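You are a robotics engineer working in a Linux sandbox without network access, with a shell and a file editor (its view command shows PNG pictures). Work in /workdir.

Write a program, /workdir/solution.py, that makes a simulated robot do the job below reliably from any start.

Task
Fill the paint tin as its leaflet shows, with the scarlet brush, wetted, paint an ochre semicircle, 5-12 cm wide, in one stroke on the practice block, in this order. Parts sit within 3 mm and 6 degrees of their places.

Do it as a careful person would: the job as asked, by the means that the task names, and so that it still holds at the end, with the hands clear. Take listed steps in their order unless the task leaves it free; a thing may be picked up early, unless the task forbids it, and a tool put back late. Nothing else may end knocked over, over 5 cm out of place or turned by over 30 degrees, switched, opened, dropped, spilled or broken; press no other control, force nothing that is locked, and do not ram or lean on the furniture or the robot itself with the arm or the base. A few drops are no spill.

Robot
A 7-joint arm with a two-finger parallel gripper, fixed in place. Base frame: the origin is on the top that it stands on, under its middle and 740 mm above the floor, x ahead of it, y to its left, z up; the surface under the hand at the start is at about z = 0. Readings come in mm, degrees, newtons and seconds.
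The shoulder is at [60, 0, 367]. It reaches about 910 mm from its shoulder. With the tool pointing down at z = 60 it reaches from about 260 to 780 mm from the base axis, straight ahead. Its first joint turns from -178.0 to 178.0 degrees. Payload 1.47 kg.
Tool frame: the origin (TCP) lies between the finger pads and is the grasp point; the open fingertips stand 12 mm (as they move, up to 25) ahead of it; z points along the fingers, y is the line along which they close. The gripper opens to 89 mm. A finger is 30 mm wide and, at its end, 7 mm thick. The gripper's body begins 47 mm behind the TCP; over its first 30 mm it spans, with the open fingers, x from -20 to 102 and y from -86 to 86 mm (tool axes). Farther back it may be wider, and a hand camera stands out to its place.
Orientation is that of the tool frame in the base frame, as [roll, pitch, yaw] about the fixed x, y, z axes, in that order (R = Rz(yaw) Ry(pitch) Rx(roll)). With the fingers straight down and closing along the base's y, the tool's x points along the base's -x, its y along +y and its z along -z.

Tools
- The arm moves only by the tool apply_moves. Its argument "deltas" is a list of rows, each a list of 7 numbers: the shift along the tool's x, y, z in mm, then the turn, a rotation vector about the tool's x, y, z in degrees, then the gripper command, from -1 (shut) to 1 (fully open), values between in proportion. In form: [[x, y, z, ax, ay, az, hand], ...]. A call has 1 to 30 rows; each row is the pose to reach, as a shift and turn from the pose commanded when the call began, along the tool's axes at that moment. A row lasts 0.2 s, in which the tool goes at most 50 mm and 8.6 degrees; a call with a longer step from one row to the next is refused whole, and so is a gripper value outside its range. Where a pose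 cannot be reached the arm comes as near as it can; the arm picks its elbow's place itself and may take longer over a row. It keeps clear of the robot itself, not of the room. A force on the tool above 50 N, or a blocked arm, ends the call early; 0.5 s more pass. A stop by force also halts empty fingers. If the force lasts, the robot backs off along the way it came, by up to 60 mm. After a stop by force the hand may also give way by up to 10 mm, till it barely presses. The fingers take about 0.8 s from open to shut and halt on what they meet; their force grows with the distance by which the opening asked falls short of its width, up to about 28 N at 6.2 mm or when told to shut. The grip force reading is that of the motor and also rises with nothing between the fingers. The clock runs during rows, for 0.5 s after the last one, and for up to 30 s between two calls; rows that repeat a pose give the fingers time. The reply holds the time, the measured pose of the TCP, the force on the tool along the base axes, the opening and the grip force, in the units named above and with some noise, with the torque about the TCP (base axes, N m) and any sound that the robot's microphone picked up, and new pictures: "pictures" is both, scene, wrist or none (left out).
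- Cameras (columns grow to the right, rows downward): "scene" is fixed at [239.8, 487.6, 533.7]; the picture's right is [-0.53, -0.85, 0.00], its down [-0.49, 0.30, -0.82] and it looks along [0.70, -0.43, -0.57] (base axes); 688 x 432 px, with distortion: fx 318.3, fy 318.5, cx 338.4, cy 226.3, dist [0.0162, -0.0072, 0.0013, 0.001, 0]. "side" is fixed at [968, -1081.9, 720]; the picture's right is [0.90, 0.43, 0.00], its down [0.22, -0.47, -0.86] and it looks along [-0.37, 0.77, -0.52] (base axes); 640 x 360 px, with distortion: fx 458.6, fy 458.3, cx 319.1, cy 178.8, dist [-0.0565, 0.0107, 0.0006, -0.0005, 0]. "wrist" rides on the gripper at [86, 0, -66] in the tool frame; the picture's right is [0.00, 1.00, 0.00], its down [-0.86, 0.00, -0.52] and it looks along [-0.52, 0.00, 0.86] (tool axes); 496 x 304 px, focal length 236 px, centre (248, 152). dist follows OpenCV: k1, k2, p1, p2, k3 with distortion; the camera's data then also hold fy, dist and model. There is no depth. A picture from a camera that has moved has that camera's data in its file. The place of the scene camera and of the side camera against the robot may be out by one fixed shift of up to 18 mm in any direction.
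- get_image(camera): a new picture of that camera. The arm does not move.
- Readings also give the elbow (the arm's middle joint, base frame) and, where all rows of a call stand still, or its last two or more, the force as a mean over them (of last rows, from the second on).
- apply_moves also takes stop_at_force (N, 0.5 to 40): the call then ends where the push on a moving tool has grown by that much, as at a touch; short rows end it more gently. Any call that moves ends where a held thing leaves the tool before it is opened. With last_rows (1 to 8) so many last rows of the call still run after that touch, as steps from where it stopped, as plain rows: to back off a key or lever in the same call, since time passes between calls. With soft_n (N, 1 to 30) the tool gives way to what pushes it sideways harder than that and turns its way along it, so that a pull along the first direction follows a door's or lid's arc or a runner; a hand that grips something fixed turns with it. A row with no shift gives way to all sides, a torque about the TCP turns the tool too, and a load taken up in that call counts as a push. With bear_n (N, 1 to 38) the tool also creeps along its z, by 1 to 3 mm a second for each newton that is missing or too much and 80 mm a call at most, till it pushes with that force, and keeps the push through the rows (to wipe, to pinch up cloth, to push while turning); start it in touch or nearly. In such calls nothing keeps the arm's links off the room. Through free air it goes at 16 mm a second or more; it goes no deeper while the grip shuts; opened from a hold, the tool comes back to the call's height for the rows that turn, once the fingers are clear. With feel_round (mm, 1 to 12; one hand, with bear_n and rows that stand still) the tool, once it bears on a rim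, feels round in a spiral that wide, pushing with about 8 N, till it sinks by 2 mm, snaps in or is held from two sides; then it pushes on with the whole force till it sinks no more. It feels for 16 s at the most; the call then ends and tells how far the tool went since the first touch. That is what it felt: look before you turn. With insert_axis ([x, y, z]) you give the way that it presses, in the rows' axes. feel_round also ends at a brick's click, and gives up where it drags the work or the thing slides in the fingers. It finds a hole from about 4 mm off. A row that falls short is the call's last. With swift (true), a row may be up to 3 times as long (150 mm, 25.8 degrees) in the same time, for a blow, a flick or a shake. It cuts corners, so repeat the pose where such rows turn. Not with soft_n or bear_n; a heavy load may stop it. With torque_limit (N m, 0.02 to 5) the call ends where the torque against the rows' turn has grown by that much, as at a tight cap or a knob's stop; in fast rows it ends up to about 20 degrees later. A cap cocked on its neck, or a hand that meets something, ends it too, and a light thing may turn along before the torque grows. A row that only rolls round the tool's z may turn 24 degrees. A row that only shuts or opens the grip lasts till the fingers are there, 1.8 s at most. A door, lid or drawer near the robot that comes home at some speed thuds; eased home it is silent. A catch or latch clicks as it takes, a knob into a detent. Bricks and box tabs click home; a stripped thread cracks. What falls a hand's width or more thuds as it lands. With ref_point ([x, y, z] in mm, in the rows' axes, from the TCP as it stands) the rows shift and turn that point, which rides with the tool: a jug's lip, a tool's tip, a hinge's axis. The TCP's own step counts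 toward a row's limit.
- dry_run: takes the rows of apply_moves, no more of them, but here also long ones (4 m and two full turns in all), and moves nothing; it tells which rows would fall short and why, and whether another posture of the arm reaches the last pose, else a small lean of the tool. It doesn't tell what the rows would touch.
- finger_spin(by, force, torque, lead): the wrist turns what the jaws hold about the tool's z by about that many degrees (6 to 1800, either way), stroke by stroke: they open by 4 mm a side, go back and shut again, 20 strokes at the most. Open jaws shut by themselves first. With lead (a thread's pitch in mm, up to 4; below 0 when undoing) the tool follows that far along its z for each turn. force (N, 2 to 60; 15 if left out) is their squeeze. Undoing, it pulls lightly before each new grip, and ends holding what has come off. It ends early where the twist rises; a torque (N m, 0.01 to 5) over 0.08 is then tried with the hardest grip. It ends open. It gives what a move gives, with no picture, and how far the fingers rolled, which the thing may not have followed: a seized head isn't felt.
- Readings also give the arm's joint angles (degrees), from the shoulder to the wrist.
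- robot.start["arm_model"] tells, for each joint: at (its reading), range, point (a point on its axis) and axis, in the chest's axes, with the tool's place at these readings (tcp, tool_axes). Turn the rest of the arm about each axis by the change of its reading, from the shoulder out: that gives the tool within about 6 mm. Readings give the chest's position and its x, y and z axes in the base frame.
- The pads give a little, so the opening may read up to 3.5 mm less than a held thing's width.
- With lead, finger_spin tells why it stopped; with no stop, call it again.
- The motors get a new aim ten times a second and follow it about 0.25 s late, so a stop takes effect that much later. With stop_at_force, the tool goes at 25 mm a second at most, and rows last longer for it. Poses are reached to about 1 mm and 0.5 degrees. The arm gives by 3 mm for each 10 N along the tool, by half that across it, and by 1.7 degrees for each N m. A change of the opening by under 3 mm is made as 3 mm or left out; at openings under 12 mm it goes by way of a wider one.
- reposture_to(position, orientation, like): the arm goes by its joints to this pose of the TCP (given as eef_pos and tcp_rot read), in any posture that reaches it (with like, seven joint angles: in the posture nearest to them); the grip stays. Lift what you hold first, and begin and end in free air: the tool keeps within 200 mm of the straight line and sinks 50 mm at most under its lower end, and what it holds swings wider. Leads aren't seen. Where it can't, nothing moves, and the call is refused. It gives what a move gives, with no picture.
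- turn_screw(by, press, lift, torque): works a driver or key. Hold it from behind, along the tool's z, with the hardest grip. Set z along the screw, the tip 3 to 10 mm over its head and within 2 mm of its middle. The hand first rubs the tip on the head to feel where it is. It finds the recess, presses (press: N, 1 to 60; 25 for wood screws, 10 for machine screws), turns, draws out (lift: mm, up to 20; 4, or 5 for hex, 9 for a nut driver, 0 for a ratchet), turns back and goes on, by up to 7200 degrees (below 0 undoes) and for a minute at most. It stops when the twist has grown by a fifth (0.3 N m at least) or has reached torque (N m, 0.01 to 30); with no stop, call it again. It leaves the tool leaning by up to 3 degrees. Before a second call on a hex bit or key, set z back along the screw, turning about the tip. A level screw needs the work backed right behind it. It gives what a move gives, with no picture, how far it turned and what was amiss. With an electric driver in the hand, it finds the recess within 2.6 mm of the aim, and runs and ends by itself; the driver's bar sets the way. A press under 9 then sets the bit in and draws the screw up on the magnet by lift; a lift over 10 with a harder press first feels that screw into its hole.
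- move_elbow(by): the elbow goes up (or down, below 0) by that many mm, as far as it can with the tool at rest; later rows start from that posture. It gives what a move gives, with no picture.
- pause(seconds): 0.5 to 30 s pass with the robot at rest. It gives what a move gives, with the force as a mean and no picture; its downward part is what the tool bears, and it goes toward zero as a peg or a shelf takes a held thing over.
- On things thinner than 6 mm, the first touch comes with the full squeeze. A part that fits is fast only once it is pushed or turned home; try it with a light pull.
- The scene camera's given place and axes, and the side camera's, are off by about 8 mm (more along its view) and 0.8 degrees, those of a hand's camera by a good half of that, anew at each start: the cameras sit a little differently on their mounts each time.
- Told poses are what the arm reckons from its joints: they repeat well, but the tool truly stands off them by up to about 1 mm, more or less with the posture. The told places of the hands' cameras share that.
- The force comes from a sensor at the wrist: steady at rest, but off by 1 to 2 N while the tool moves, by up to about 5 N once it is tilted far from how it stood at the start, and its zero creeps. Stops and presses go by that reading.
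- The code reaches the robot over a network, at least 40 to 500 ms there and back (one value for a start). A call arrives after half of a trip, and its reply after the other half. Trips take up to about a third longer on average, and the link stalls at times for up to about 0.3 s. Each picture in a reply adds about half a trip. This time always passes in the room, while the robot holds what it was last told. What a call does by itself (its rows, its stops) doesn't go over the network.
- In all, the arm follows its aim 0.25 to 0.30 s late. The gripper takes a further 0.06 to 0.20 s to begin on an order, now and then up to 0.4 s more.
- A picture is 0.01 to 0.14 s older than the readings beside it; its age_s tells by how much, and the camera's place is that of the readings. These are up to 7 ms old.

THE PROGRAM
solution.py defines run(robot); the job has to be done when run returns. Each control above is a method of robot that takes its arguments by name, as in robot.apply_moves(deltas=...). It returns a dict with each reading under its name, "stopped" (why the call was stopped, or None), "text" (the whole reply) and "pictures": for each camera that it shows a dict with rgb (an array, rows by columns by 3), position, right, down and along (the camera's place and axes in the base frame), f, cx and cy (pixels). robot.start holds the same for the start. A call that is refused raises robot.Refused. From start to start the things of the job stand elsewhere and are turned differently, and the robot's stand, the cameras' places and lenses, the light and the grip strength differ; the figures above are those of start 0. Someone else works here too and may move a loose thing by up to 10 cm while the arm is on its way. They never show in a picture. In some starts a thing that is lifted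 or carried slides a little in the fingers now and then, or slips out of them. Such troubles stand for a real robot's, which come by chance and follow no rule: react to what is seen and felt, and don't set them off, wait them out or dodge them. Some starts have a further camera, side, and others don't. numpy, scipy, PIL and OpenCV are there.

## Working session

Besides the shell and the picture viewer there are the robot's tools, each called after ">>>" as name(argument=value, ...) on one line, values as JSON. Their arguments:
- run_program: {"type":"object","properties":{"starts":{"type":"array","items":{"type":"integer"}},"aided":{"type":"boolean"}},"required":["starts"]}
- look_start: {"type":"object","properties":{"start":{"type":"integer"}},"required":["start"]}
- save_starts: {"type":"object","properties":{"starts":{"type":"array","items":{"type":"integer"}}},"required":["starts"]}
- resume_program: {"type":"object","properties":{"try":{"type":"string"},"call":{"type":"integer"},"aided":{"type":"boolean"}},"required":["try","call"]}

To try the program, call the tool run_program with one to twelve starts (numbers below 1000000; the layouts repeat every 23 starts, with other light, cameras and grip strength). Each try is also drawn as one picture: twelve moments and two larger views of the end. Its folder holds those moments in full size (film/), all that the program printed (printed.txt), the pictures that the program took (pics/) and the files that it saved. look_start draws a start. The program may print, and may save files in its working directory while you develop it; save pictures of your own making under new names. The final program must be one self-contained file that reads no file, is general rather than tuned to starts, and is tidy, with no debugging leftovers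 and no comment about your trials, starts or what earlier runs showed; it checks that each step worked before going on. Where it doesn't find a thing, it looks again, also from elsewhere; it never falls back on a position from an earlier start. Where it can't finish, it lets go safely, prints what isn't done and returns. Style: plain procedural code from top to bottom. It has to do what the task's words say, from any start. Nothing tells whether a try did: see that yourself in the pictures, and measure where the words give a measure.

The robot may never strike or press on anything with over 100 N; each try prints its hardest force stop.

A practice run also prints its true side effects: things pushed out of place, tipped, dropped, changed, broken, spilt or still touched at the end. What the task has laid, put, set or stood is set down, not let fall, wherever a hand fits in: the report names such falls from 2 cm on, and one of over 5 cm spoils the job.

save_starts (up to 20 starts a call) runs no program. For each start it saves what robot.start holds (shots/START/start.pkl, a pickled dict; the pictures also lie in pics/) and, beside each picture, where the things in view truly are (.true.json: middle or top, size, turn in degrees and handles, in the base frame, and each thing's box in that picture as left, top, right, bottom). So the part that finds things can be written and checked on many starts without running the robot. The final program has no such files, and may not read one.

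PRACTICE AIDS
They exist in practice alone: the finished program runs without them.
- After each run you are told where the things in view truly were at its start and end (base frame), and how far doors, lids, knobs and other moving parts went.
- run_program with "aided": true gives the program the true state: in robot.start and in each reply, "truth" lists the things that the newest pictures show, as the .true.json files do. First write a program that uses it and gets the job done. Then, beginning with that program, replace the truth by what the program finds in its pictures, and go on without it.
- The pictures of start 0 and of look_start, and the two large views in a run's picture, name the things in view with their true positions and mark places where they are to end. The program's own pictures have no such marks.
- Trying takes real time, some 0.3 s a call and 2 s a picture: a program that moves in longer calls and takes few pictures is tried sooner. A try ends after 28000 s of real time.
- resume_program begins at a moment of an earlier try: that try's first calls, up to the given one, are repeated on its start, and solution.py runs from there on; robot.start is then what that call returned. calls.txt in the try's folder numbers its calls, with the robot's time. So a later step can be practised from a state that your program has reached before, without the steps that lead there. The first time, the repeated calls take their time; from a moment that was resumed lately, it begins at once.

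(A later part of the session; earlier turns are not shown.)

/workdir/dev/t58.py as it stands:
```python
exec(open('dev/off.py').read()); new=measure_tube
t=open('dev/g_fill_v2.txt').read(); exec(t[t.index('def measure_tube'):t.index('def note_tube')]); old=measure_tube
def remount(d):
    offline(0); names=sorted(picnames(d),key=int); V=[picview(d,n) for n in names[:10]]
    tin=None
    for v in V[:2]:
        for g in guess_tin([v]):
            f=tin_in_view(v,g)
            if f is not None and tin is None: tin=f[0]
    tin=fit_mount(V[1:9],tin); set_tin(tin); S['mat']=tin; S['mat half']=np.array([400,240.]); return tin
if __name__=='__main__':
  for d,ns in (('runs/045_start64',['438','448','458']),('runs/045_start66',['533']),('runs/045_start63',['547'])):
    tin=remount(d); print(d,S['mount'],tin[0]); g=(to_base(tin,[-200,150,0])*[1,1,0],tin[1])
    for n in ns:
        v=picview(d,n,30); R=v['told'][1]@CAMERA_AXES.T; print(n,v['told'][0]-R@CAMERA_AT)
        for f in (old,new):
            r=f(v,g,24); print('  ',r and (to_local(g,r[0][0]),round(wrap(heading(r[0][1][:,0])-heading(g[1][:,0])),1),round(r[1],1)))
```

>>> run_program(starts=[159,160,161,162,163,164,165,166,167,168,169,170])

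```text
start 159: the program ran to its end; ended at 890 s after 483 calls; force stops 0; side effects: none; picture: runs/091_start159/film.png
truly, at the start (base frame, mm): studio paint tin middle [230.0, 310.0, 17.0], turned -90.0 degrees; lemon yellow whole pan middle [249.0, 518.0, 18.0], turned -103.0 degrees; yellow ochre whole pan middle [131.0, 232.0, 12.0], turned -79.0 degrees; orange whole pan middle [340.0, 492.0, 18.0], turned 121.0 degrees; cadmium red whole pan middle [325.0, 565.0, 18.0], turned -176.0 degrees; rose whole pan middle [254.0, 453.0, 18.0], turned 120.0 degrees; violet whole pan middle [162.0, 677.0, 18.0], turned -66.0 degrees; cobalt blue whole pan middle [441.0, 547.0, 18.0], turned -140.0 degrees; turquoise whole pan middle [83.0, 637.0, 6.0], turned 51.0 degrees; sap green whole pan middle [125.0, 350.0, 6.0], turned 108.0 degrees; burnt umber whole pan middle [204.0, 466.0, 18.0], turned 97.0 degrees; lamp black whole pan middle [131.0, 552.0, 6.0], turned 18.0 degrees; chinese white whole pan middle [443.0, 326.0, 18.0], turned -95.0 degrees; travel brush tube middle [381.0, 510.0, 24.0], turned -90.0 degrees; scarlet brush middle [320.0, 35.0, 27.0], turned 90.0 degrees; practice block middle [220.0, 105.0, 16.0], turned -90.0 degrees
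truly, at the end (base frame, mm): studio paint tin middle [230.0, 309.0, 17.0], turned -90.0 degrees; lemon yellow whole pan middle [267.0, 369.0, 22.0], turned -91.0 degrees; yellow ochre whole pan middle [266.0, 344.0, 22.0], turned -90.0 degrees; orange whole pan middle [266.0, 320.0, 22.0], turned -90.0 degrees; cadmium red whole pan middle [267.0, 297.0, 22.0], turned -90.0 degrees; rose whole pan middle [266.0, 274.0, 22.0], turned 91.0 degrees; violet whole pan middle [266.0, 249.0, 22.0], turned -89.0 degrees; cobalt blue whole pan middle [221.0, 369.0, 22.0], turned -90.0 degrees; turquoise whole pan middle [221.0, 344.0, 22.0], turned 90.0 degrees; sap green whole pan middle [221.0, 321.0, 22.0], turned -90.0 degrees; burnt umber whole pan middle [221.0, 297.0, 22.0], turned -90.0 degrees; lamp black whole pan middle [220.0, 273.0, 22.0], turned -89.0 degrees; chinese white whole pan middle [221.0, 249.0, 22.0], turned 90.0 degrees; travel brush tube middle [184.0, 309.0, 20.0], turned -90.0 degrees; scarlet brush middle [320.0, 32.0, 27.0], turned 90.0 degrees; practice block middle [220.0, 105.0, 16.0], turned -90.0 degrees
The tin is filled and the semicircle is painted.

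start 160: the program ran to its end; ended at 1490 s after 724 calls; force stops 0; side effects: none; picture: runs/091_start160/film.png
truly, at the start (base frame, mm): studio paint tin middle [490.0, 230.0, 17.0], turned 0.0 degrees; lemon yellow whole pan middle [270.0, 127.0, 6.0], turned 171.0 degrees; yellow ochre whole pan middle [269.0, -20.0, 6.0], turned 55.0 degrees; orange whole pan middle [465.0, 478.0, 6.0], turned -96.0 degrees; cadmium red whole pan middle [118.0, 281.0, 18.0], turned 85.0 degrees; rose whole pan middle [423.0, 123.0, 10.0], turned -51.0 degrees; violet whole pan middle [330.0, 237.0, 18.0], turned -93.0 degrees; cobalt blue whole pan middle [208.0, 376.0, 18.0], turned 177.0 degrees; turquoise whole pan middle [165.0, 243.0, 18.0], turned -118.0 degrees; sap green whole pan middle [308.0, 178.0, 18.0], turned 72.0 degrees; burnt umber whole pan middle [197.0, 191.0, 18.0], turned -49.0 degrees; lamp black whole pan middle [174.0, 121.0, 10.0], turned -91.0 degrees; chinese white whole pan middle [280.0, 297.0, 18.0], turned -117.0 degrees; travel brush tube middle [290.0, 380.0, 24.0], turned 0.0 degrees; scarlet brush middle [765.0, 320.0, 27.0], turned 180.0 degrees; practice block middle [695.0, 220.0, 16.0], turned 0.0 degrees
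truly, at the end (base frame, mm): studio paint tin middle [490.0, 230.0, 17.0], turned 0.0 degrees; lemon yellow whole pan middle [431.0, 266.0, 22.0], turned 180.0 degrees; yellow ochre whole pan middle [453.0, 266.0, 22.0], turned 180.0 degrees; orange whole pan middle [478.0, 266.0, 22.0], turned -180.0 degrees; cadmium red whole pan middle [501.0, 266.0, 22.0], turned 0.0 degrees; rose whole pan middle [525.0, 265.0, 22.0], turned 180.0 degrees; violet whole pan middle [549.0, 266.0, 22.0], turned 180.0 degrees; cobalt blue whole pan middle [431.0, 220.0, 22.0], turned 0.0 degrees; turquoise whole pan middle [453.0, 219.0, 22.0], turned 0.0 degrees; sap green whole pan middle [477.0, 220.0, 22.0], turned 179.0 degrees; burnt umber whole pan middle [501.0, 220.0, 22.0], turned 180.0 degrees; lamp black whole pan middle [526.0, 220.0, 22.0], turned -180.0 degrees; chinese white whole pan middle [549.0, 220.0, 22.0], turned 180.0 degrees; travel brush tube middle [489.0, 183.0, 21.0], turned 0.0 degrees; scarlet brush middle [763.0, 320.0, 27.0], turned -180.0 degrees; practice block middle [695.0, 220.0, 16.0], turned 0.0 degrees
Trying again: the fingers did not shut on the thing
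Trying again: the fingers met something on the way down
Trying again: the fingers did not shut on the thing
Trying again: no way to grip the pan
Trying again: the fingers did not shut on the thing
Trying again: the fingers did not shut on the thing
Trying again: the fingers did not shut on the thing
The tin is filled and the semicircle is painted.

start 161: the program ran to its end; ended at 1379 s after 682 calls; force stops 0; side effects: none; picture: runs/091_start161/film.png
truly, at the start (base frame, mm): studio paint tin middle [501.0, -149.0, 17.0], turned -45.0 degrees; lemon yellow whole pan middle [238.0, 6.0, 18.0], turned -120.0 degrees; yellow ochre whole pan middle [226.0, 84.0, 18.0], turned 141.0 degrees; orange whole pan middle [423.0, 45.0, 18.0], turned -73.0 degrees; cadmium red whole pan middle [348.0, 174.0, 18.0], turned 84.0 degrees; rose whole pan middle [233.0, -52.0, 6.0], turned 75.0 degrees; violet whole pan middle [253.0, -119.0, 6.0], turned -110.0 degrees; cobalt blue whole pan middle [371.0, 127.0, 18.0], turned -123.0 degrees; turquoise whole pan middle [346.0, -29.0, 18.0], turned -84.0 degrees; sap green whole pan middle [408.0, -73.0, 18.0], turned -130.0 degrees; burnt umber whole pan middle [418.0, -207.0, 6.0], turned 23.0 degrees; lamp black whole pan middle [482.0, -267.0, 6.0], turned -143.0 degrees; chinese white whole pan middle [644.0, 14.0, 18.0], turned 107.0 degrees; travel brush tube middle [468.0, 99.0, 24.0], turned -45.0 degrees; scarlet brush middle [759.0, -281.0, 27.0], turned 135.0 degrees; practice block middle [638.0, -302.0, 16.0], turned -45.0 degrees
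truly, at the end (base frame, mm): studio paint tin middle [501.0, -149.0, 17.0], turned -45.0 degrees; lemon yellow whole pan middle [484.0, -81.0, 22.0], turned -45.0 degrees; yellow ochre whole pan middle [502.0, -98.0, 22.0], turned -45.0 degrees; orange whole pan middle [517.0, -115.0, 22.0], turned -45.0 degrees; cadmium red whole pan middle [534.0, -132.0, 22.0], turned -45.0 degrees; rose whole pan middle [552.0, -149.0, 22.0], turned -46.0 degrees; violet whole pan middle [568.0, -166.0, 22.0], turned -45.0 degrees; cobalt blue whole pan middle [452.0, -114.0, 22.0], turned -46.0 degrees; turquoise whole pan middle [469.0, -131.0, 22.0], turned -45.0 degrees; sap green whole pan middle [485.0, -147.0, 22.0], turned -45.0 degrees; burnt umber whole pan middle [502.0, -165.0, 22.0], turned -45.0 degrees; lamp black whole pan middle [519.0, -181.0, 22.0], turned 135.0 degrees; chinese white whole pan middle [535.0, -198.0, 22.0], turned -45.0 degrees; travel brush tube middle [470.0, -182.0, 21.0], turned -45.0 degrees; scarlet brush middle [759.0, -283.0, 27.0], turned 134.0 degrees; practice block middle [638.0, -302.0, 16.0], turned -45.0 degrees
Trying again: the arm stopped on its way (the held thing left the tool; the commanded pose is now the measured one)
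Trying again: no way to grip the pan
Trying again: no way to grip the pan
The tin is filled and the semicircle is painted.

start 162: the program ran to its end; ended at 2074 s after 1087 calls; force stops 0; side effects: none; picture: runs/091_start162/film.png
truly, at the start (base frame, mm): studio paint tin middle [490.0, 230.0, 17.0], turned 0.0 degrees; lemon yellow whole pan middle [285.0, 69.0, 6.0], turned 3.0 degrees; yellow ochre whole pan middle [175.0, 28.0, 6.0], turned -94.0 degrees; orange whole pan middle [516.0, 447.0, 18.0], turned -37.0 degrees; cadmium red whole pan middle [254.0, 426.0, 18.0], turned -70.0 degrees; rose whole pan middle [158.0, 193.0, 18.0], turned 166.0 degrees; violet whole pan middle [276.0, 250.0, 18.0], turned -150.0 degrees; cobalt blue whole pan middle [190.0, 420.0, 18.0], turned -53.0 degrees; turquoise whole pan middle [224.0, 256.0, 18.0], turned 140.0 degrees; sap green whole pan middle [363.0, 257.0, 18.0], turned 170.0 degrees; burnt umber whole pan middle [191.0, 138.0, 14.0], turned 6.0 degrees; lamp black whole pan middle [509.0, 129.0, 12.0], turned -28.0 degrees; chinese white whole pan middle [373.0, 408.0, 18.0], turned 90.0 degrees; travel brush tube middle [290.0, 380.0, 24.0], turned 0.0 degrees; scarlet brush middle [765.0, 320.0, 27.0], turned 180.0 degrees; practice block middle [695.0, 220.0, 16.0], turned 0.0 degrees
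truly, at the end (base frame, mm): studio paint tin middle [487.0, 229.0, 17.0], turned 0.0 degrees; lemon yellow whole pan middle [428.0, 266.0, 22.0], turned 180.0 degrees; yellow ochre whole pan middle [451.0, 266.0, 22.0], turned 180.0 degrees; orange whole pan middle [475.0, 265.0, 22.0], turned 0.0 degrees; cadmium red whole pan middle [499.0, 265.0, 22.0], turned 180.0 degrees; rose whole pan middle [522.0, 265.0, 22.0], turned 180.0 degrees; violet whole pan middle [547.0, 264.0, 22.0], turned 0.0 degrees; cobalt blue whole pan middle [427.0, 220.0, 22.0], turned 0.0 degrees; turquoise whole pan middle [451.0, 219.0, 22.0], turned 179.0 degrees; sap green whole pan middle [474.0, 220.0, 22.0], turned 180.0 degrees; burnt umber whole pan middle [498.0, 219.0, 22.0], turned -180.0 degrees; lamp black whole pan middle [523.0, 219.0, 22.0], turned 180.0 degrees; chinese white whole pan middle [546.0, 219.0, 22.0], turned 0.0 degrees; travel brush tube middle [485.0, 183.0, 20.0], turned 0.0 degrees; scarlet brush middle [764.0, 318.0, 27.0], turned -105.0 degrees; practice block middle [695.0, 220.0, 16.0], turned 0.0 degrees
Trying again: the fingers did not shut on the thing
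Trying again: the pan did not show as it was
Trying again: the fingers did not shut on the thing
Trying again: it did not go into its place
Trying again: it did not go into its place
While backing off: the arm stopped on its way (the held thing left the tool; the commanded pose is now the measured one)
Trying again: it did not go into its place
Trying again: it did not go into its place
While backing off: the thing slipped out of the fingers
Trying again: the fingers did not shut on the thing
The tin is filled and the semicircle is painted.

start 163: the program ran to its end; ended at 796 s after 394 calls; force stops 0; side effects: none; picture: runs/091_start163/film.png
truly, at the start (base frame, mm): studio paint tin middle [490.0, 230.0, 17.0], turned 0.0 degrees; lemon yellow whole pan middle [389.0, 127.0, 6.0], turned 126.0 degrees; yellow ochre whole pan middle [165.0, 206.0, 18.0], turned 116.0 degrees; orange whole pan middle [450.0, 475.0, 13.0], turned -22.0 degrees; cadmium red whole pan middle [193.0, 417.0, 18.0], turned 153.0 degrees; rose whole pan middle [169.0, 153.0, 18.0], turned -171.0 degrees; violet whole pan middle [568.0, 135.0, 13.0], turned 155.0 degrees; cobalt blue whole pan middle [245.0, 424.0, 18.0], turned -46.0 degrees; turquoise whole pan middle [119.0, 257.0, 18.0], turned -43.0 degrees; sap green whole pan middle [236.0, 217.0, 18.0], turned 142.0 degrees; burnt umber whole pan middle [297.0, 122.0, 10.0], turned 122.0 degrees; lamp black whole pan middle [235.0, 134.0, 13.0], turned 141.0 degrees; chinese white whole pan middle [367.0, 345.0, 18.0], turned -120.0 degrees; travel brush tube middle [290.0, 380.0, 24.0], turned 0.0 degrees; scarlet brush middle [765.0, 320.0, 27.0], turned 180.0 degrees; practice block middle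 [695.0, 220.0, 16.0], turned 0.0 degrees
truly, at the end (base frame, mm): studio paint tin middle [490.0, 230.0, 17.0], turned 0.0 degrees; lemon yellow whole pan middle [431.0, 266.0, 22.0], turned 180.0 degrees; yellow ochre whole pan middle [291.0, 265.0, 18.0], turned 116.0 degrees; orange whole pan middle [450.0, 475.0, 13.0], turned -22.0 degrees; cadmium red whole pan middle [231.0, 303.0, 18.0], turned 153.0 degrees; rose whole pan middle [169.0, 153.0, 18.0], turned -171.0 degrees; violet whole pan middle [568.0, 135.0, 13.0], turned 155.0 degrees; cobalt blue whole pan middle [245.0, 424.0, 18.0], turned -46.0 degrees; turquoise whole pan middle [119.0, 257.0, 18.0], turned -43.0 degrees; sap green whole pan middle [236.0, 217.0, 18.0], turned 142.0 degrees; burnt umber whole pan middle [277.0, 205.0, 18.0], turned -23.0 degrees; lamp black whole pan middle [432.0, 85.0, 6.0], turned -84.0 degrees; chinese white whole pan middle [351.0, 304.0, 18.0], turned -120.0 degrees; travel brush tube middle [290.0, 380.0, 24.0], turned 0.0 degrees; scarlet brush middle [765.0, 320.0, 27.0], turned 180.0 degrees; practice block middle [695.0, 220.0, 16.0], turned 0.0 degrees
Trying again: the pan did not show as it was
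Not done: the yellow ochre pan, the orange pan, the cadmium red pan, the rose pan, the violet pan, the cobalt blue pan, the turquoise pan, the sap green pan, the burnt umber pan, the lamp black pan, the chinese white pan, the tube, the semicircle, putting the brush back

start 164: the program ran to its end; ended at 1110 s after 494 calls; force stops 0; side effects: none; picture: runs/091_start164/film.png
truly, at the start (base frame, mm): studio paint tin middle [230.0, 360.0, 17.0], turned -90.0 degrees; lemon yellow whole pan middle [247.0, 553.0, 18.0], turned 79.0 degrees; yellow ochre whole pan middle [129.0, 636.0, 11.0], turned 50.0 degrees; orange whole pan middle [454.0, 579.0, 18.0], turned 126.0 degrees; cadmium red whole pan middle [281.0, 724.0, 18.0], turned -98.0 degrees; rose whole pan middle [63.0, 560.0, 6.0], turned 177.0 degrees; violet whole pan middle [200.0, 514.0, 18.0], turned 165.0 degrees; cobalt blue whole pan middle [331.0, 706.0, 18.0], turned 2.0 degrees; turquoise whole pan middle [222.0, 743.0, 18.0], turned -116.0 degrees; sap green whole pan middle [150.0, 493.0, 18.0], turned -147.0 degrees; burnt umber whole pan middle [200.0, 678.0, 18.0], turned 47.0 degrees; lamp black whole pan middle [127.0, 692.0, 6.0], turned 170.0 degrees; chinese white whole pan middle [469.0, 382.0, 16.0], turned -119.0 degrees; travel brush tube middle [380.0, 560.0, 24.0], turned -90.0 degrees; scarlet brush middle [320.0, 85.0, 27.0], turned 90.0 degrees; practice block middle [220.0, 155.0, 16.0], turned -90.0 degrees
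truly, at the end (base frame, mm): studio paint tin middle [230.0, 360.0, 17.0], turned -90.0 degrees; lemon yellow whole pan middle [265.0, 419.0, 22.0], turned 90.0 degrees; yellow ochre whole pan middle [265.0, 396.0, 22.0], turned -90.0 degrees; orange whole pan middle [266.0, 372.0, 22.0], turned 90.0 degrees; cadmium red whole pan middle [265.0, 347.0, 22.0], turned 90.0 degrees; rose whole pan middle [266.0, 323.0, 22.0], turned 90.0 degrees; violet whole pan middle [265.0, 300.0, 22.0], turned 90.0 degrees; cobalt blue whole pan middle [219.0, 419.0, 22.0], turned 90.0 degrees; turquoise whole pan middle [219.0, 395.0, 22.0], turned -90.0 degrees; sap green whole pan middle [219.0, 371.0, 22.0], turned -90.0 degrees; burnt umber whole pan middle [219.0, 348.0, 22.0], turned 90.0 degrees; lamp black whole pan middle [219.0, 323.0, 22.0], turned -90.0 degrees; chinese white whole pan middle [219.0, 300.0, 22.0], turned 90.0 degrees; travel brush tube middle [183.0, 360.0, 21.0], turned -90.0 degrees; scarlet brush middle [319.0, 85.0, 27.0], turned 91.0 degrees; practice block middle [220.0, 155.0, 16.0], turned -90.0 degrees
The tin is filled and the semicircle is painted.

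start 165: the program ran to its end; ended at 1308 s after 579 calls; force stops 0; side effects: none; picture: runs/091_start165/film.png
truly, at the start (base frame, mm): studio paint tin middle [227.0, 415.0, 17.0], turned -91.0 degrees; lemon yellow whole pan middle [150.0, 785.0, 18.0], turned 30.0 degrees; yellow ochre whole pan middle [212.0, 551.0, 18.0], turned 108.0 degrees; orange whole pan middle [431.0, 302.0, 18.0], turned -9.0 degrees; cadmium red whole pan middle [276.0, 562.0, 18.0], turned 91.0 degrees; rose whole pan middle [147.0, 558.0, 18.0], turned 40.0 degrees; violet whole pan middle [253.0, 784.0, 18.0], turned -153.0 degrees; cobalt blue whole pan middle [416.0, 664.0, 18.0], turned 107.0 degrees; turquoise whole pan middle [130.0, 707.0, 10.0], turned 166.0 degrees; sap green whole pan middle [244.0, 687.0, 18.0], turned 178.0 degrees; burnt umber whole pan middle [224.0, 600.0, 18.0], turned -64.0 degrees; lamp black whole pan middle [131.0, 502.0, 12.0], turned -51.0 degrees; chinese white whole pan middle [447.0, 559.0, 18.0], turned -12.0 degrees; travel brush tube middle [380.0, 613.0, 24.0], turned -91.0 degrees; scarlet brush middle [313.0, 139.0, 27.0], turned 89.0 degrees; practice block middle [214.0, 210.0, 16.0], turned -91.0 degrees
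truly, at the end (base frame, mm): studio paint tin middle [226.0, 415.0, 17.0], turned -91.0 degrees; lemon yellow whole pan middle [263.0, 474.0, 22.0], turned 89.0 degrees; yellow ochre whole pan middle [263.0, 450.0, 22.0], turned 89.0 degrees; orange whole pan middle [263.0, 426.0, 22.0], turned 89.0 degrees; cadmium red whole pan middle [262.0, 403.0, 22.0], turned -91.0 degrees; rose whole pan middle [262.0, 378.0, 22.0], turned -90.0 degrees; violet whole pan middle [262.0, 354.0, 22.0], turned -91.0 degrees; cobalt blue whole pan middle [218.0, 474.0, 22.0], turned 90.0 degrees; turquoise whole pan middle [217.0, 451.0, 22.0], turned 89.0 degrees; sap green whole pan middle [217.0, 426.0, 22.0], turned 89.0 degrees; burnt umber whole pan middle [216.0, 403.0, 22.0], turned 89.0 degrees; lamp black whole pan middle [216.0, 379.0, 22.0], turned -91.0 degrees; chinese white whole pan middle [215.0, 355.0, 22.0], turned 89.0 degrees; travel brush tube middle [181.0, 415.0, 20.0], turned -91.0 degrees; scarlet brush middle [313.0, 140.0, 27.0], turned 90.0 degrees; practice block middle [214.0, 210.0, 16.0], turned -91.0 degrees
Trying again: the tip did not meet the paint where it should
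The tin is filled and the semicircle is painted.

start 166: the program ran to its end; ended at 1067 s after 567 calls; force stops 0; side effects: none; picture: runs/091_start166/film.png
truly, at the start (base frame, mm): studio paint tin middle [230.0, 360.0, 17.0], turned -90.0 degrees; lemon yellow whole pan middle [251.0, 739.0, 18.0], turned 38.0 degrees; yellow ochre whole pan middle [154.0, 731.0, 18.0], turned 0.0 degrees; orange whole pan middle [469.0, 553.0, 16.0], turned -110.0 degrees; cadmium red whole pan middle [377.0, 730.0, 18.0], turned -1.0 degrees; rose whole pan middle [242.0, 632.0, 18.0], turned -14.0 degrees; violet whole pan middle [259.0, 516.0, 18.0], turned -14.0 degrees; cobalt blue whole pan middle [330.0, 724.0, 18.0], turned 67.0 degrees; turquoise whole pan middle [131.0, 684.0, 6.0], turned 175.0 degrees; sap green whole pan middle [129.0, 611.0, 12.0], turned 66.0 degrees; burnt umber whole pan middle [104.0, 542.0, 6.0], turned -125.0 degrees; lamp black whole pan middle [135.0, 415.0, 13.0], turned -83.0 degrees; chinese white whole pan middle [405.0, 475.0, 18.0], turned -86.0 degrees; travel brush tube middle [380.0, 560.0, 24.0], turned -90.0 degrees; scarlet brush middle [320.0, 85.0, 27.0], turned 90.0 degrees; practice block middle [220.0, 155.0, 16.0], turned -90.0 degrees
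truly, at the end (base frame, mm): studio paint tin middle [230.0, 360.0, 17.0], turned -90.0 degrees; lemon yellow whole pan middle [265.0, 419.0, 22.0], turned -90.0 degrees; yellow ochre whole pan middle [265.0, 395.0, 22.0], turned -90.0 degrees; orange whole pan middle [265.0, 371.0, 22.0], turned -90.0 degrees; cadmium red whole pan middle [265.0, 348.0, 22.0], turned -90.0 degrees; rose whole pan middle [265.0, 324.0, 22.0], turned -90.0 degrees; violet whole pan middle [265.0, 301.0, 22.0], turned 90.0 degrees; cobalt blue whole pan middle [219.0, 420.0, 22.0], turned 90.0 degrees; turquoise whole pan middle [220.0, 396.0, 22.0], turned -90.0 degrees; sap green whole pan middle [219.0, 372.0, 22.0], turned 90.0 degrees; burnt umber whole pan middle [219.0, 348.0, 22.0], turned -90.0 degrees; lamp black whole pan middle [219.0, 325.0, 22.0], turned 90.0 degrees; chinese white whole pan middle [219.0, 300.0, 22.0], turned -90.0 degrees; travel brush tube middle [184.0, 360.0, 20.0], turned -90.0 degrees; scarlet brush middle [320.0, 86.0, 27.0], turned 91.0 degrees; practice block middle [220.0, 155.0, 16.0], turned -90.0 degrees
Trying again: the pan did not show as seated
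The tin is filled and the semicircle is painted.

start 167: the program ran to its end; ended at 946 s after 434 calls; force stops 0; side effects: none; picture: runs/091_start167/film.png
truly, at the start (base frame, mm): studio paint tin middle [429.0, 81.0, 17.0], turned -134.0 degrees; lemon yellow whole pan middle [584.0, 229.0, 18.0], turned 117.0 degrees; yellow ochre whole pan middle [404.0, 208.0, 10.0], turned -54.0 degrees; orange whole pan middle [667.0, 13.0, 18.0], turned -162.0 degrees; cadmium red whole pan middle [766.0, 237.0, 18.0], turned 23.0 degrees; rose whole pan middle [565.0, 276.0, 18.0], turned 74.0 degrees; violet whole pan middle [391.0, 416.0, 6.0], turned -81.0 degrees; cobalt blue whole pan middle [762.0, 127.0, 18.0], turned 119.0 degrees; turquoise whole pan middle [460.0, 274.0, 6.0], turned -47.0 degrees; sap green whole pan middle [522.0, 191.0, 18.0], turned -131.0 degrees; burnt umber whole pan middle [642.0, 351.0, 18.0], turned 94.0 degrees; lamp black whole pan middle [585.0, 323.0, 18.0], turned 103.0 degrees; chinese white whole pan middle [645.0, 138.0, 18.0], turned 146.0 degrees; travel brush tube middle [677.0, 120.0, 24.0], turned -134.0 degrees; scarlet brush middle [303.0, -179.0, 27.0], turned 46.0 degrees; practice block middle [280.0, -59.0, 16.0], turned -134.0 degrees
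truly, at the end (base frame, mm): studio paint tin middle [429.0, 80.0, 17.0], turned -134.0 degrees; lemon yellow whole pan middle [496.0, 98.0, 22.0], turned 46.0 degrees; yellow ochre whole pan middle [480.0, 81.0, 22.0], turned -134.0 degrees; orange whole pan middle [463.0, 64.0, 22.0], turned -134.0 degrees; cadmium red whole pan middle [446.0, 46.0, 22.0], turned -134.0 degrees; rose whole pan middle [429.0, 29.0, 22.0], turned 46.0 degrees; violet whole pan middle [413.0, 13.0, 22.0], turned -134.0 degrees; cobalt blue whole pan middle [463.0, 130.0, 22.0], turned 46.0 degrees; turquoise whole pan middle [446.0, 112.0, 22.0], turned -134.0 degrees; sap green whole pan middle [430.0, 95.0, 22.0], turned -134.0 degrees; burnt umber whole pan middle [413.0, 78.0, 22.0], turned -134.0 degrees; lamp black whole pan middle [396.0, 61.0, 22.0], turned 46.0 degrees; chinese white whole pan middle [380.0, 44.0, 22.0], turned 46.0 degrees; travel brush tube middle [395.0, 112.0, 21.0], turned -134.0 degrees; scarlet brush middle [304.0, -178.0, 27.0], turned 45.0 degrees; practice block middle [280.0, -59.0, 16.0], turned -134.0 degrees
The tin is filled and the semicircle is painted.

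start 168: the program ran to its end; ended at 1028 s after 526 calls; force stops 0; side effects: none; picture: runs/091_start168/film.png
truly, at the start (base frame, mm): studio paint tin middle [490.0, 230.0, 17.0], turned 0.0 degrees; lemon yellow whole pan middle [270.0, 94.0, 6.0], turned 146.0 degrees; yellow ochre whole pan middle [231.0, 245.0, 18.0], turned -6.0 degrees; orange whole pan middle [550.0, 456.0, 18.0], turned 172.0 degrees; cadmium red whole pan middle [99.0, 302.0, 18.0], turned -133.0 degrees; rose whole pan middle [130.0, 235.0, 18.0], turned -179.0 degrees; violet whole pan middle [328.0, 232.0, 18.0], turned -49.0 degrees; cobalt blue whole pan middle [124.0, 383.0, 18.0], turned 116.0 degrees; turquoise whole pan middle [208.0, 159.0, 18.0], turned -116.0 degrees; sap green whole pan middle [394.0, 128.0, 6.0], turned -166.0 degrees; burnt umber whole pan middle [181.0, 6.0, 6.0], turned 122.0 degrees; lamp black whole pan middle [346.0, 129.0, 6.0], turned -112.0 degrees; chinese white whole pan middle [278.0, 474.0, 13.0], turned 1.0 degrees; travel brush tube middle [290.0, 380.0, 24.0], turned 0.0 degrees; scarlet brush middle [765.0, 320.0, 27.0], turned 180.0 degrees; practice block middle [695.0, 220.0, 16.0], turned 0.0 degrees
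truly, at the end (base frame, mm): studio paint tin middle [490.0, 230.0, 17.0], turned 0.0 degrees; lemon yellow whole pan middle [430.0, 266.0, 22.0], turned 0.0 degrees; yellow ochre whole pan middle [454.0, 266.0, 22.0], turned 0.0 degrees; orange whole pan middle [478.0, 265.0, 22.0], turned 180.0 degrees; cadmium red whole pan middle [501.0, 266.0, 22.0], turned 0.0 degrees; rose whole pan middle [526.0, 266.0, 22.0], turned -180.0 degrees; violet whole pan middle [549.0, 265.0, 22.0], turned 0.0 degrees; cobalt blue whole pan middle [430.0, 219.0, 22.0], turned 180.0 degrees; turquoise whole pan middle [454.0, 220.0, 22.0], turned 0.0 degrees; sap green whole pan middle [477.0, 219.0, 22.0], turned 0.0 degrees; burnt umber whole pan middle [501.0, 219.0, 22.0], turned 180.0 degrees; lamp black whole pan middle [526.0, 219.0, 22.0], turned 180.0 degrees; chinese white whole pan middle [549.0, 219.0, 22.0], turned -180.0 degrees; travel brush tube middle [489.0, 183.0, 21.0], turned 0.0 degrees; scarlet brush middle [769.0, 318.0, 27.0], turned -178.0 degrees; practice block middle [695.0, 220.0, 16.0], turned 0.0 degrees
Trying again: the thing slipped out of the fingers
Trying again: the arm stopped on its way (the held thing left the tool; the commanded pose is now the measured one)
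The tin is filled and the semicircle is painted.

start 169: the program ran to its end; ended at 980 s after 490 calls; force stops 0; side effects: none; picture: runs/091_start169/film.png
truly, at the start (base frame, mm): studio paint tin middle [423.0, 85.0, 17.0], turned -136.0 degrees; lemon yellow whole pan middle [437.0, 427.0, 6.0], turned 162.0 degrees; yellow ochre whole pan middle [674.0, 398.0, 18.0], turned 101.0 degrees; orange whole pan middle [648.0, 163.0, 18.0], turned 66.0 degrees; cadmium red whole pan middle [753.0, 227.0, 18.0], turned 7.0 degrees; rose whole pan middle [427.0, 368.0, 6.0], turned 51.0 degrees; violet whole pan middle [225.0, 142.0, 6.0], turned 143.0 degrees; cobalt blue whole pan middle [677.0, 250.0, 18.0], turned 151.0 degrees; turquoise whole pan middle [643.0, 350.0, 18.0], turned -146.0 degrees; sap green whole pan middle [414.0, 218.0, 6.0], turned 54.0 degrees; burnt umber whole pan middle [494.0, 468.0, 6.0], turned -148.0 degrees; lamp black whole pan middle [712.0, 347.0, 18.0], turned -98.0 degrees; chinese white whole pan middle [515.0, -120.0, 18.0], turned 88.0 degrees; travel brush tube middle [671.0, 116.0, 24.0], turned -136.0 degrees; scarlet brush middle [288.0, -171.0, 27.0], turned 44.0 degrees; practice block middle [269.0, -51.0, 16.0], turned -136.0 degrees
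truly, at the end (base frame, mm): studio paint tin middle [423.0, 85.0, 17.0], turned -136.0 degrees; lemon yellow whole pan middle [491.0, 100.0, 22.0], turned 44.0 degrees; yellow ochre whole pan middle [474.0, 84.0, 22.0], turned -136.0 degrees; orange whole pan middle [456.0, 67.0, 22.0], turned 44.0 degrees; cadmium red whole pan middle [439.0, 51.0, 22.0], turned -136.0 degrees; rose whole pan middle [422.0, 34.0, 22.0], turned -136.0 degrees; violet whole pan middle [405.0, 18.0, 22.0], turned 45.0 degrees; cobalt blue whole pan middle [459.0, 134.0, 22.0], turned -135.0 degrees; turquoise whole pan middle [441.0, 117.0, 22.0], turned -136.0 degrees; sap green whole pan middle [425.0, 101.0, 22.0], turned 44.0 degrees; burnt umber whole pan middle [408.0, 84.0, 22.0], turned 44.0 degrees; lamp black whole pan middle [390.0, 67.0, 22.0], turned 44.0 degrees; chinese white whole pan middle [373.0, 51.0, 22.0], turned 45.0 degrees; travel brush tube middle [391.0, 118.0, 21.0], turned -136.0 degrees; scarlet brush middle [289.0, -171.0, 27.0], turned 44.0 degrees; practice block middle [269.0, -51.0, 16.0], turned -136.0 degrees
The tin is filled and the semicircle is painted.

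start 170: the program ran to its end; ended at 843 s after 464 calls; force stops 0; side effects: none; picture: runs/091_start170/film.png
truly, at the start (base frame, mm): studio paint tin middle [230.0, 310.0, 17.0], turned -90.0 degrees; lemon yellow whole pan middle [154.0, 492.0, 18.0], turned -86.0 degrees; yellow ochre whole pan middle [205.0, 689.0, 18.0], turned -49.0 degrees; orange whole pan middle [452.0, 306.0, 18.0], turned -17.0 degrees; cadmium red whole pan middle [343.0, 601.0, 18.0], turned -24.0 degrees; rose whole pan middle [131.0, 641.0, 12.0], turned -126.0 degrees; violet whole pan middle [251.0, 442.0, 18.0], turned -94.0 degrees; cobalt blue whole pan middle [301.0, 680.0, 18.0], turned -172.0 degrees; turquoise whole pan middle [86.0, 504.0, 6.0], turned -45.0 degrees; sap green whole pan middle [219.0, 524.0, 18.0], turned -82.0 degrees; burnt umber whole pan middle [256.0, 672.0, 18.0], turned 4.0 degrees; lamp black whole pan middle [245.0, 608.0, 18.0], turned -112.0 degrees; chinese white whole pan middle [429.0, 519.0, 18.0], turned -16.0 degrees; travel brush tube middle [380.0, 510.0, 24.0], turned -90.0 degrees; scarlet brush middle [320.0, 35.0, 27.0], turned 90.0 degrees; practice block middle [220.0, 105.0, 16.0], turned -90.0 degrees
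truly, at the end (base frame, mm): studio paint tin middle [230.0, 310.0, 17.0], turned -90.0 degrees; lemon yellow whole pan middle [267.0, 370.0, 22.0], turned -90.0 degrees; yellow ochre whole pan middle [267.0, 345.0, 22.0], turned -90.0 degrees; orange whole pan middle [267.0, 322.0, 22.0], turned -90.0 degrees; cadmium red whole pan middle [266.0, 299.0, 22.0], turned 90.0 degrees; rose whole pan middle [267.0, 275.0, 22.0], turned 90.0 degrees; violet whole pan middle [266.0, 251.0, 22.0], turned 90.0 degrees; cobalt blue whole pan middle [221.0, 369.0, 22.0], turned 89.0 degrees; turquoise whole pan middle [221.0, 346.0, 22.0], turned -90.0 degrees; sap green whole pan middle [220.0, 322.0, 22.0], turned -90.0 degrees; burnt umber whole pan middle [221.0, 298.0, 22.0], turned 90.0 degrees; lamp black whole pan middle [221.0, 274.0, 22.0], turned 90.0 degrees; chinese white whole pan middle [221.0, 251.0, 22.0], turned -90.0 degrees; travel brush tube middle [185.0, 311.0, 20.0], turned -90.0 degrees; scarlet brush middle [321.0, 35.0, 27.0], turned 90.0 degrees; practice block middle [220.0, 105.0, 16.0], turned -90.0 degrees
The tin is filled and the semicircle is painted.
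```

```bash
cd /workdir && python3 dev/review.py 091 2>&1 | tail -13; cp v/a.png v/a91.png; cp v/b.png v/b91.png; sed -n 1,124p dev/p/f_find.py; sed -n 165,200p dev/p/f_find.py; ls runs/091_start163/pics | wc -l
```

```text
159 figures (w x h mm): [(76.5, 48.0)] rgb [225. 155.  44.]
160 figures (w x h mm): [(77.0, 46.5)] rgb [196. 149.  63.]
161 figures (w x h mm): [(76.5, 49.5)] rgb [227. 157.  40.]
162 figures (w x h mm): [(78.5, 48.0)] rgb [157. 104.  30.]
163 not done
164 figures (w x h mm): [(76.5, 47.5)] rgb [206. 165.  76.]
165 figures (w x h mm): [(78.0, 48.5)] rgb [195. 161.  96.]
166 figures (w x h mm): [(75.5, 49.0)] rgb [249. 182.  64.]
167 figures (w x h mm): [(77.0, 48.0)] rgb [196. 143.  66.]
168 figures (w x h mm): [(76.5, 45.0)] rgb [206. 166.  75.]
169 figures (w x h mm): [(78.0, 46.0)] rgb [215. 178.  90.]
170 figures (w x h mm): [(74.0, 47.0)] rgb [193. 151.  74.]
# ---------------------------------------------------------------- finding pans

def colour_number(rgb):
    """Which of the leaflet's colours a paint has."""
    red, green, blue = rgb = rgb / S["white"]
    chroma, hue = np.ptp(rgb), heading([red - (green + blue) / 2, 0.866 * (green - blue)])
    if chroma < np.interp(rgb.min(), [100, 150], [16, 45]):
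        return WHITE if rgb.max() > 155 else BLACK
    if chroma < 75 and rgb.max() < 190 and -10 < hue < 40:
        return UMBER
    return int(np.abs(wrap(HUES - hue)).argmin())


def colour_of(views, pose):
    rgb = paint_colour(views, pose)
    return None if rgb is None else colour_number(rgb)


def levels_near(place, reach):
    """The heights of the surfaces within reach of a place."""
    levels = set()
    for point in place + grid_points((-reach, 0, reach), (-reach, 0, reach), (0,)) @ S["mat"][1].T:
        if on_tin(point):
            levels |= {CHART_TOP} if to_local(S["tin"], point)[1] > 62 else {WELL_FLOOR, TRAY_TOP}
        elif on_block(point):
            levels.add(PAPER_TOP)
        else:
            levels.add(MAT_TOP if on_mat(point) else 0.0)
    return sorted(levels)


def well_pose(i):
    return to_base(S["tin"], [*WELLS[i], WELL_FLOOR + PAN[2]]), S["tin"][1]


def known_pans(place, distance):
    """The poses of the loose and the seated pans within a distance of a place, the nearest first."""
    poses = [pan["pose"] for pan in S["pans"]] + [well_pose(i) for i in S["seated"]]
    poses.sort(key=lambda pose: np.linalg.norm((pose[0] - place)[:2]))
    return [pose for pose in poses if np.linalg.norm((pose[0] - place)[:2]) < distance]


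def known_colours():
    return [pan["colour"] for pan in S["pans"]] + list(S["seated"])


def note_pan(pose, colour):
    pan = {"pose": pose, "colour": colour, "box": f"pan {next(S['numbers'])}", "unmoved": False}
    S["pans"].append(pan)
    add_box(pan["box"], pose, PAN, 1.0)
    return pan


def forget_pan(pan):
    S["pans"] = [other for other in S["pans"] if other is not pan]
    drop_box(pan["box"])


def is_upright(pose):
    """Tell the white pan from one that lies upside down, by how high the lettering on its side is."""
    across = pose[1][:, 0] * np.sign(pose[1][:, 0] @ (pose[0] - S["shoulder"]))
    view = look_at(pose[0], 150, 1.5 * across - UP)
    side = np.sign((view["pose"][0] - pose[0]) @ pose[1][:, 0]) * PAN[0]
    run, heights = np.arange(-12, 12.1, 0.25), np.arange(-4, 4.1, 0.25)
    shade = seen_at(view, to_base(pose, grid_points((side,), run, heights)))[0].min(axis=1).reshape(len(run), -1)
    roughness = np.abs(shade - gaussian_filter1d(shade, 6, axis=0))[16:-16].mean(axis=0) / (shade.mean(axis=0) + 1)
    return heights[roughness.argmax()] > 0


def fit_any_way(views, place, reach, levels, others=()):
    """The best of the flat and the leaning fits, as (score, pose); a pan is taken to be right side up."""
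    score, pose = max((any_pan(views, place, reach, levels, others) for _ in range(2)), key=lambda fit: fit[0])
    if tilt_of(pose) > 135:
        pose = pose[0], pose[1] @ about_y(180)
    flat = flat_pan(views, pose[0], 3.2, levels, others)
    if flat[0] > 0.95 * score or tilt_of(pose) < 9 and flat[0] > 30:
        return flat if on_white(pose[0]) else (max(score, flat[0]), flat[1])
    return score, pose


def unclear_pan(views, place, levels):
    """The pose of a pan that lies on another one, or on white with only a faint outline to show; else None."""
    levels, others = levels + [level + 2 * PAN[2] for level in levels], known_pans(place, 60)
    fits = flat_pan(views, place, 19, levels, others), fit_any_way(views, place, 19, levels, others)
    for score, pose in sorted(fits, key=lambda fit: -fit[0]):
        outline, colour = pan_scores(views, pose[0][None], pose[1][None], 0.6)[0, 0], colour_of(views, pose)
        if (score > 68 or outline > 18 and on_white(pose[0])) and (colour == WHITE or colour not in known_colours()):
            return pose
    return None


def examine(place):
    """Look closely at a place and note the new pan that lies there, if there is one."""
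    levels, outward = levels_near(place, 26), heading(place - S["shoulder"])
    place = np.array([place[0], place[1], max(levels) + PAN[2]])
    slants = [about_z(outward + aside) @ [0.6, 0, -1] for aside in (0, 120, 240)]
    views = [look_at(place, 165, slants[0])]
    score, pose = flat_pan(views, place, 11, levels)
    if score < 100 or len(levels) > 1 or known_pans(pose[0], 10):
        least = 20 if on_white(place) else 34
        if score < least and any_pan(views, place, 11, levels)[0] < least:
            return None
        views += [look_at(place, 165, slant) for slant in slants[1:]]
        score, pose = fit_any_way(views, place, 11, levels)
    if score < 38 + 10 * (tilt_of(pose) > 45 and on_tin(pose[0])) or known_pans(pose[0], 10):
        pose = unclear_pan(views, place, levels)
        if pose is None:
            return None
    colour = colour_of(views, pose)
    if colour == WHITE and tilt_of(pose) < 1 and not is_upright(pose):
        pose, colour = (pose[0], pose[1] @ about_y(180)), None
    return note_pan(pose, colour)


def examine_spots(spots, enough, apart=20):
    """Examine in turn the likely places that lie apart from the known pans, until enough() holds."""
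    for spot in spots:
        if enough():
            break
        if not known_pans(spot, apart):
            try:
                examine(spot)
            except Trouble as trouble:
                print(f"A place could not be examined: {trouble}")
        pose, same = pan["pose"], np.linalg.norm(seen[0] - centre) < 4
    if score >= 34 and same:
        pan["pose"] = pose
        add_box(pan["box"], pose, PAN, 1.0)
    elif not pan["unmoved"]:
        forget_pan(pan)
        again = examine(centre)
        if again is not None:
            again["unmoved"] = np.linalg.norm(again["pose"][0] - centre) < 3 and again["colour"] == pan["colour"]
        raise Trouble("the pan did not show as it was")


182
```

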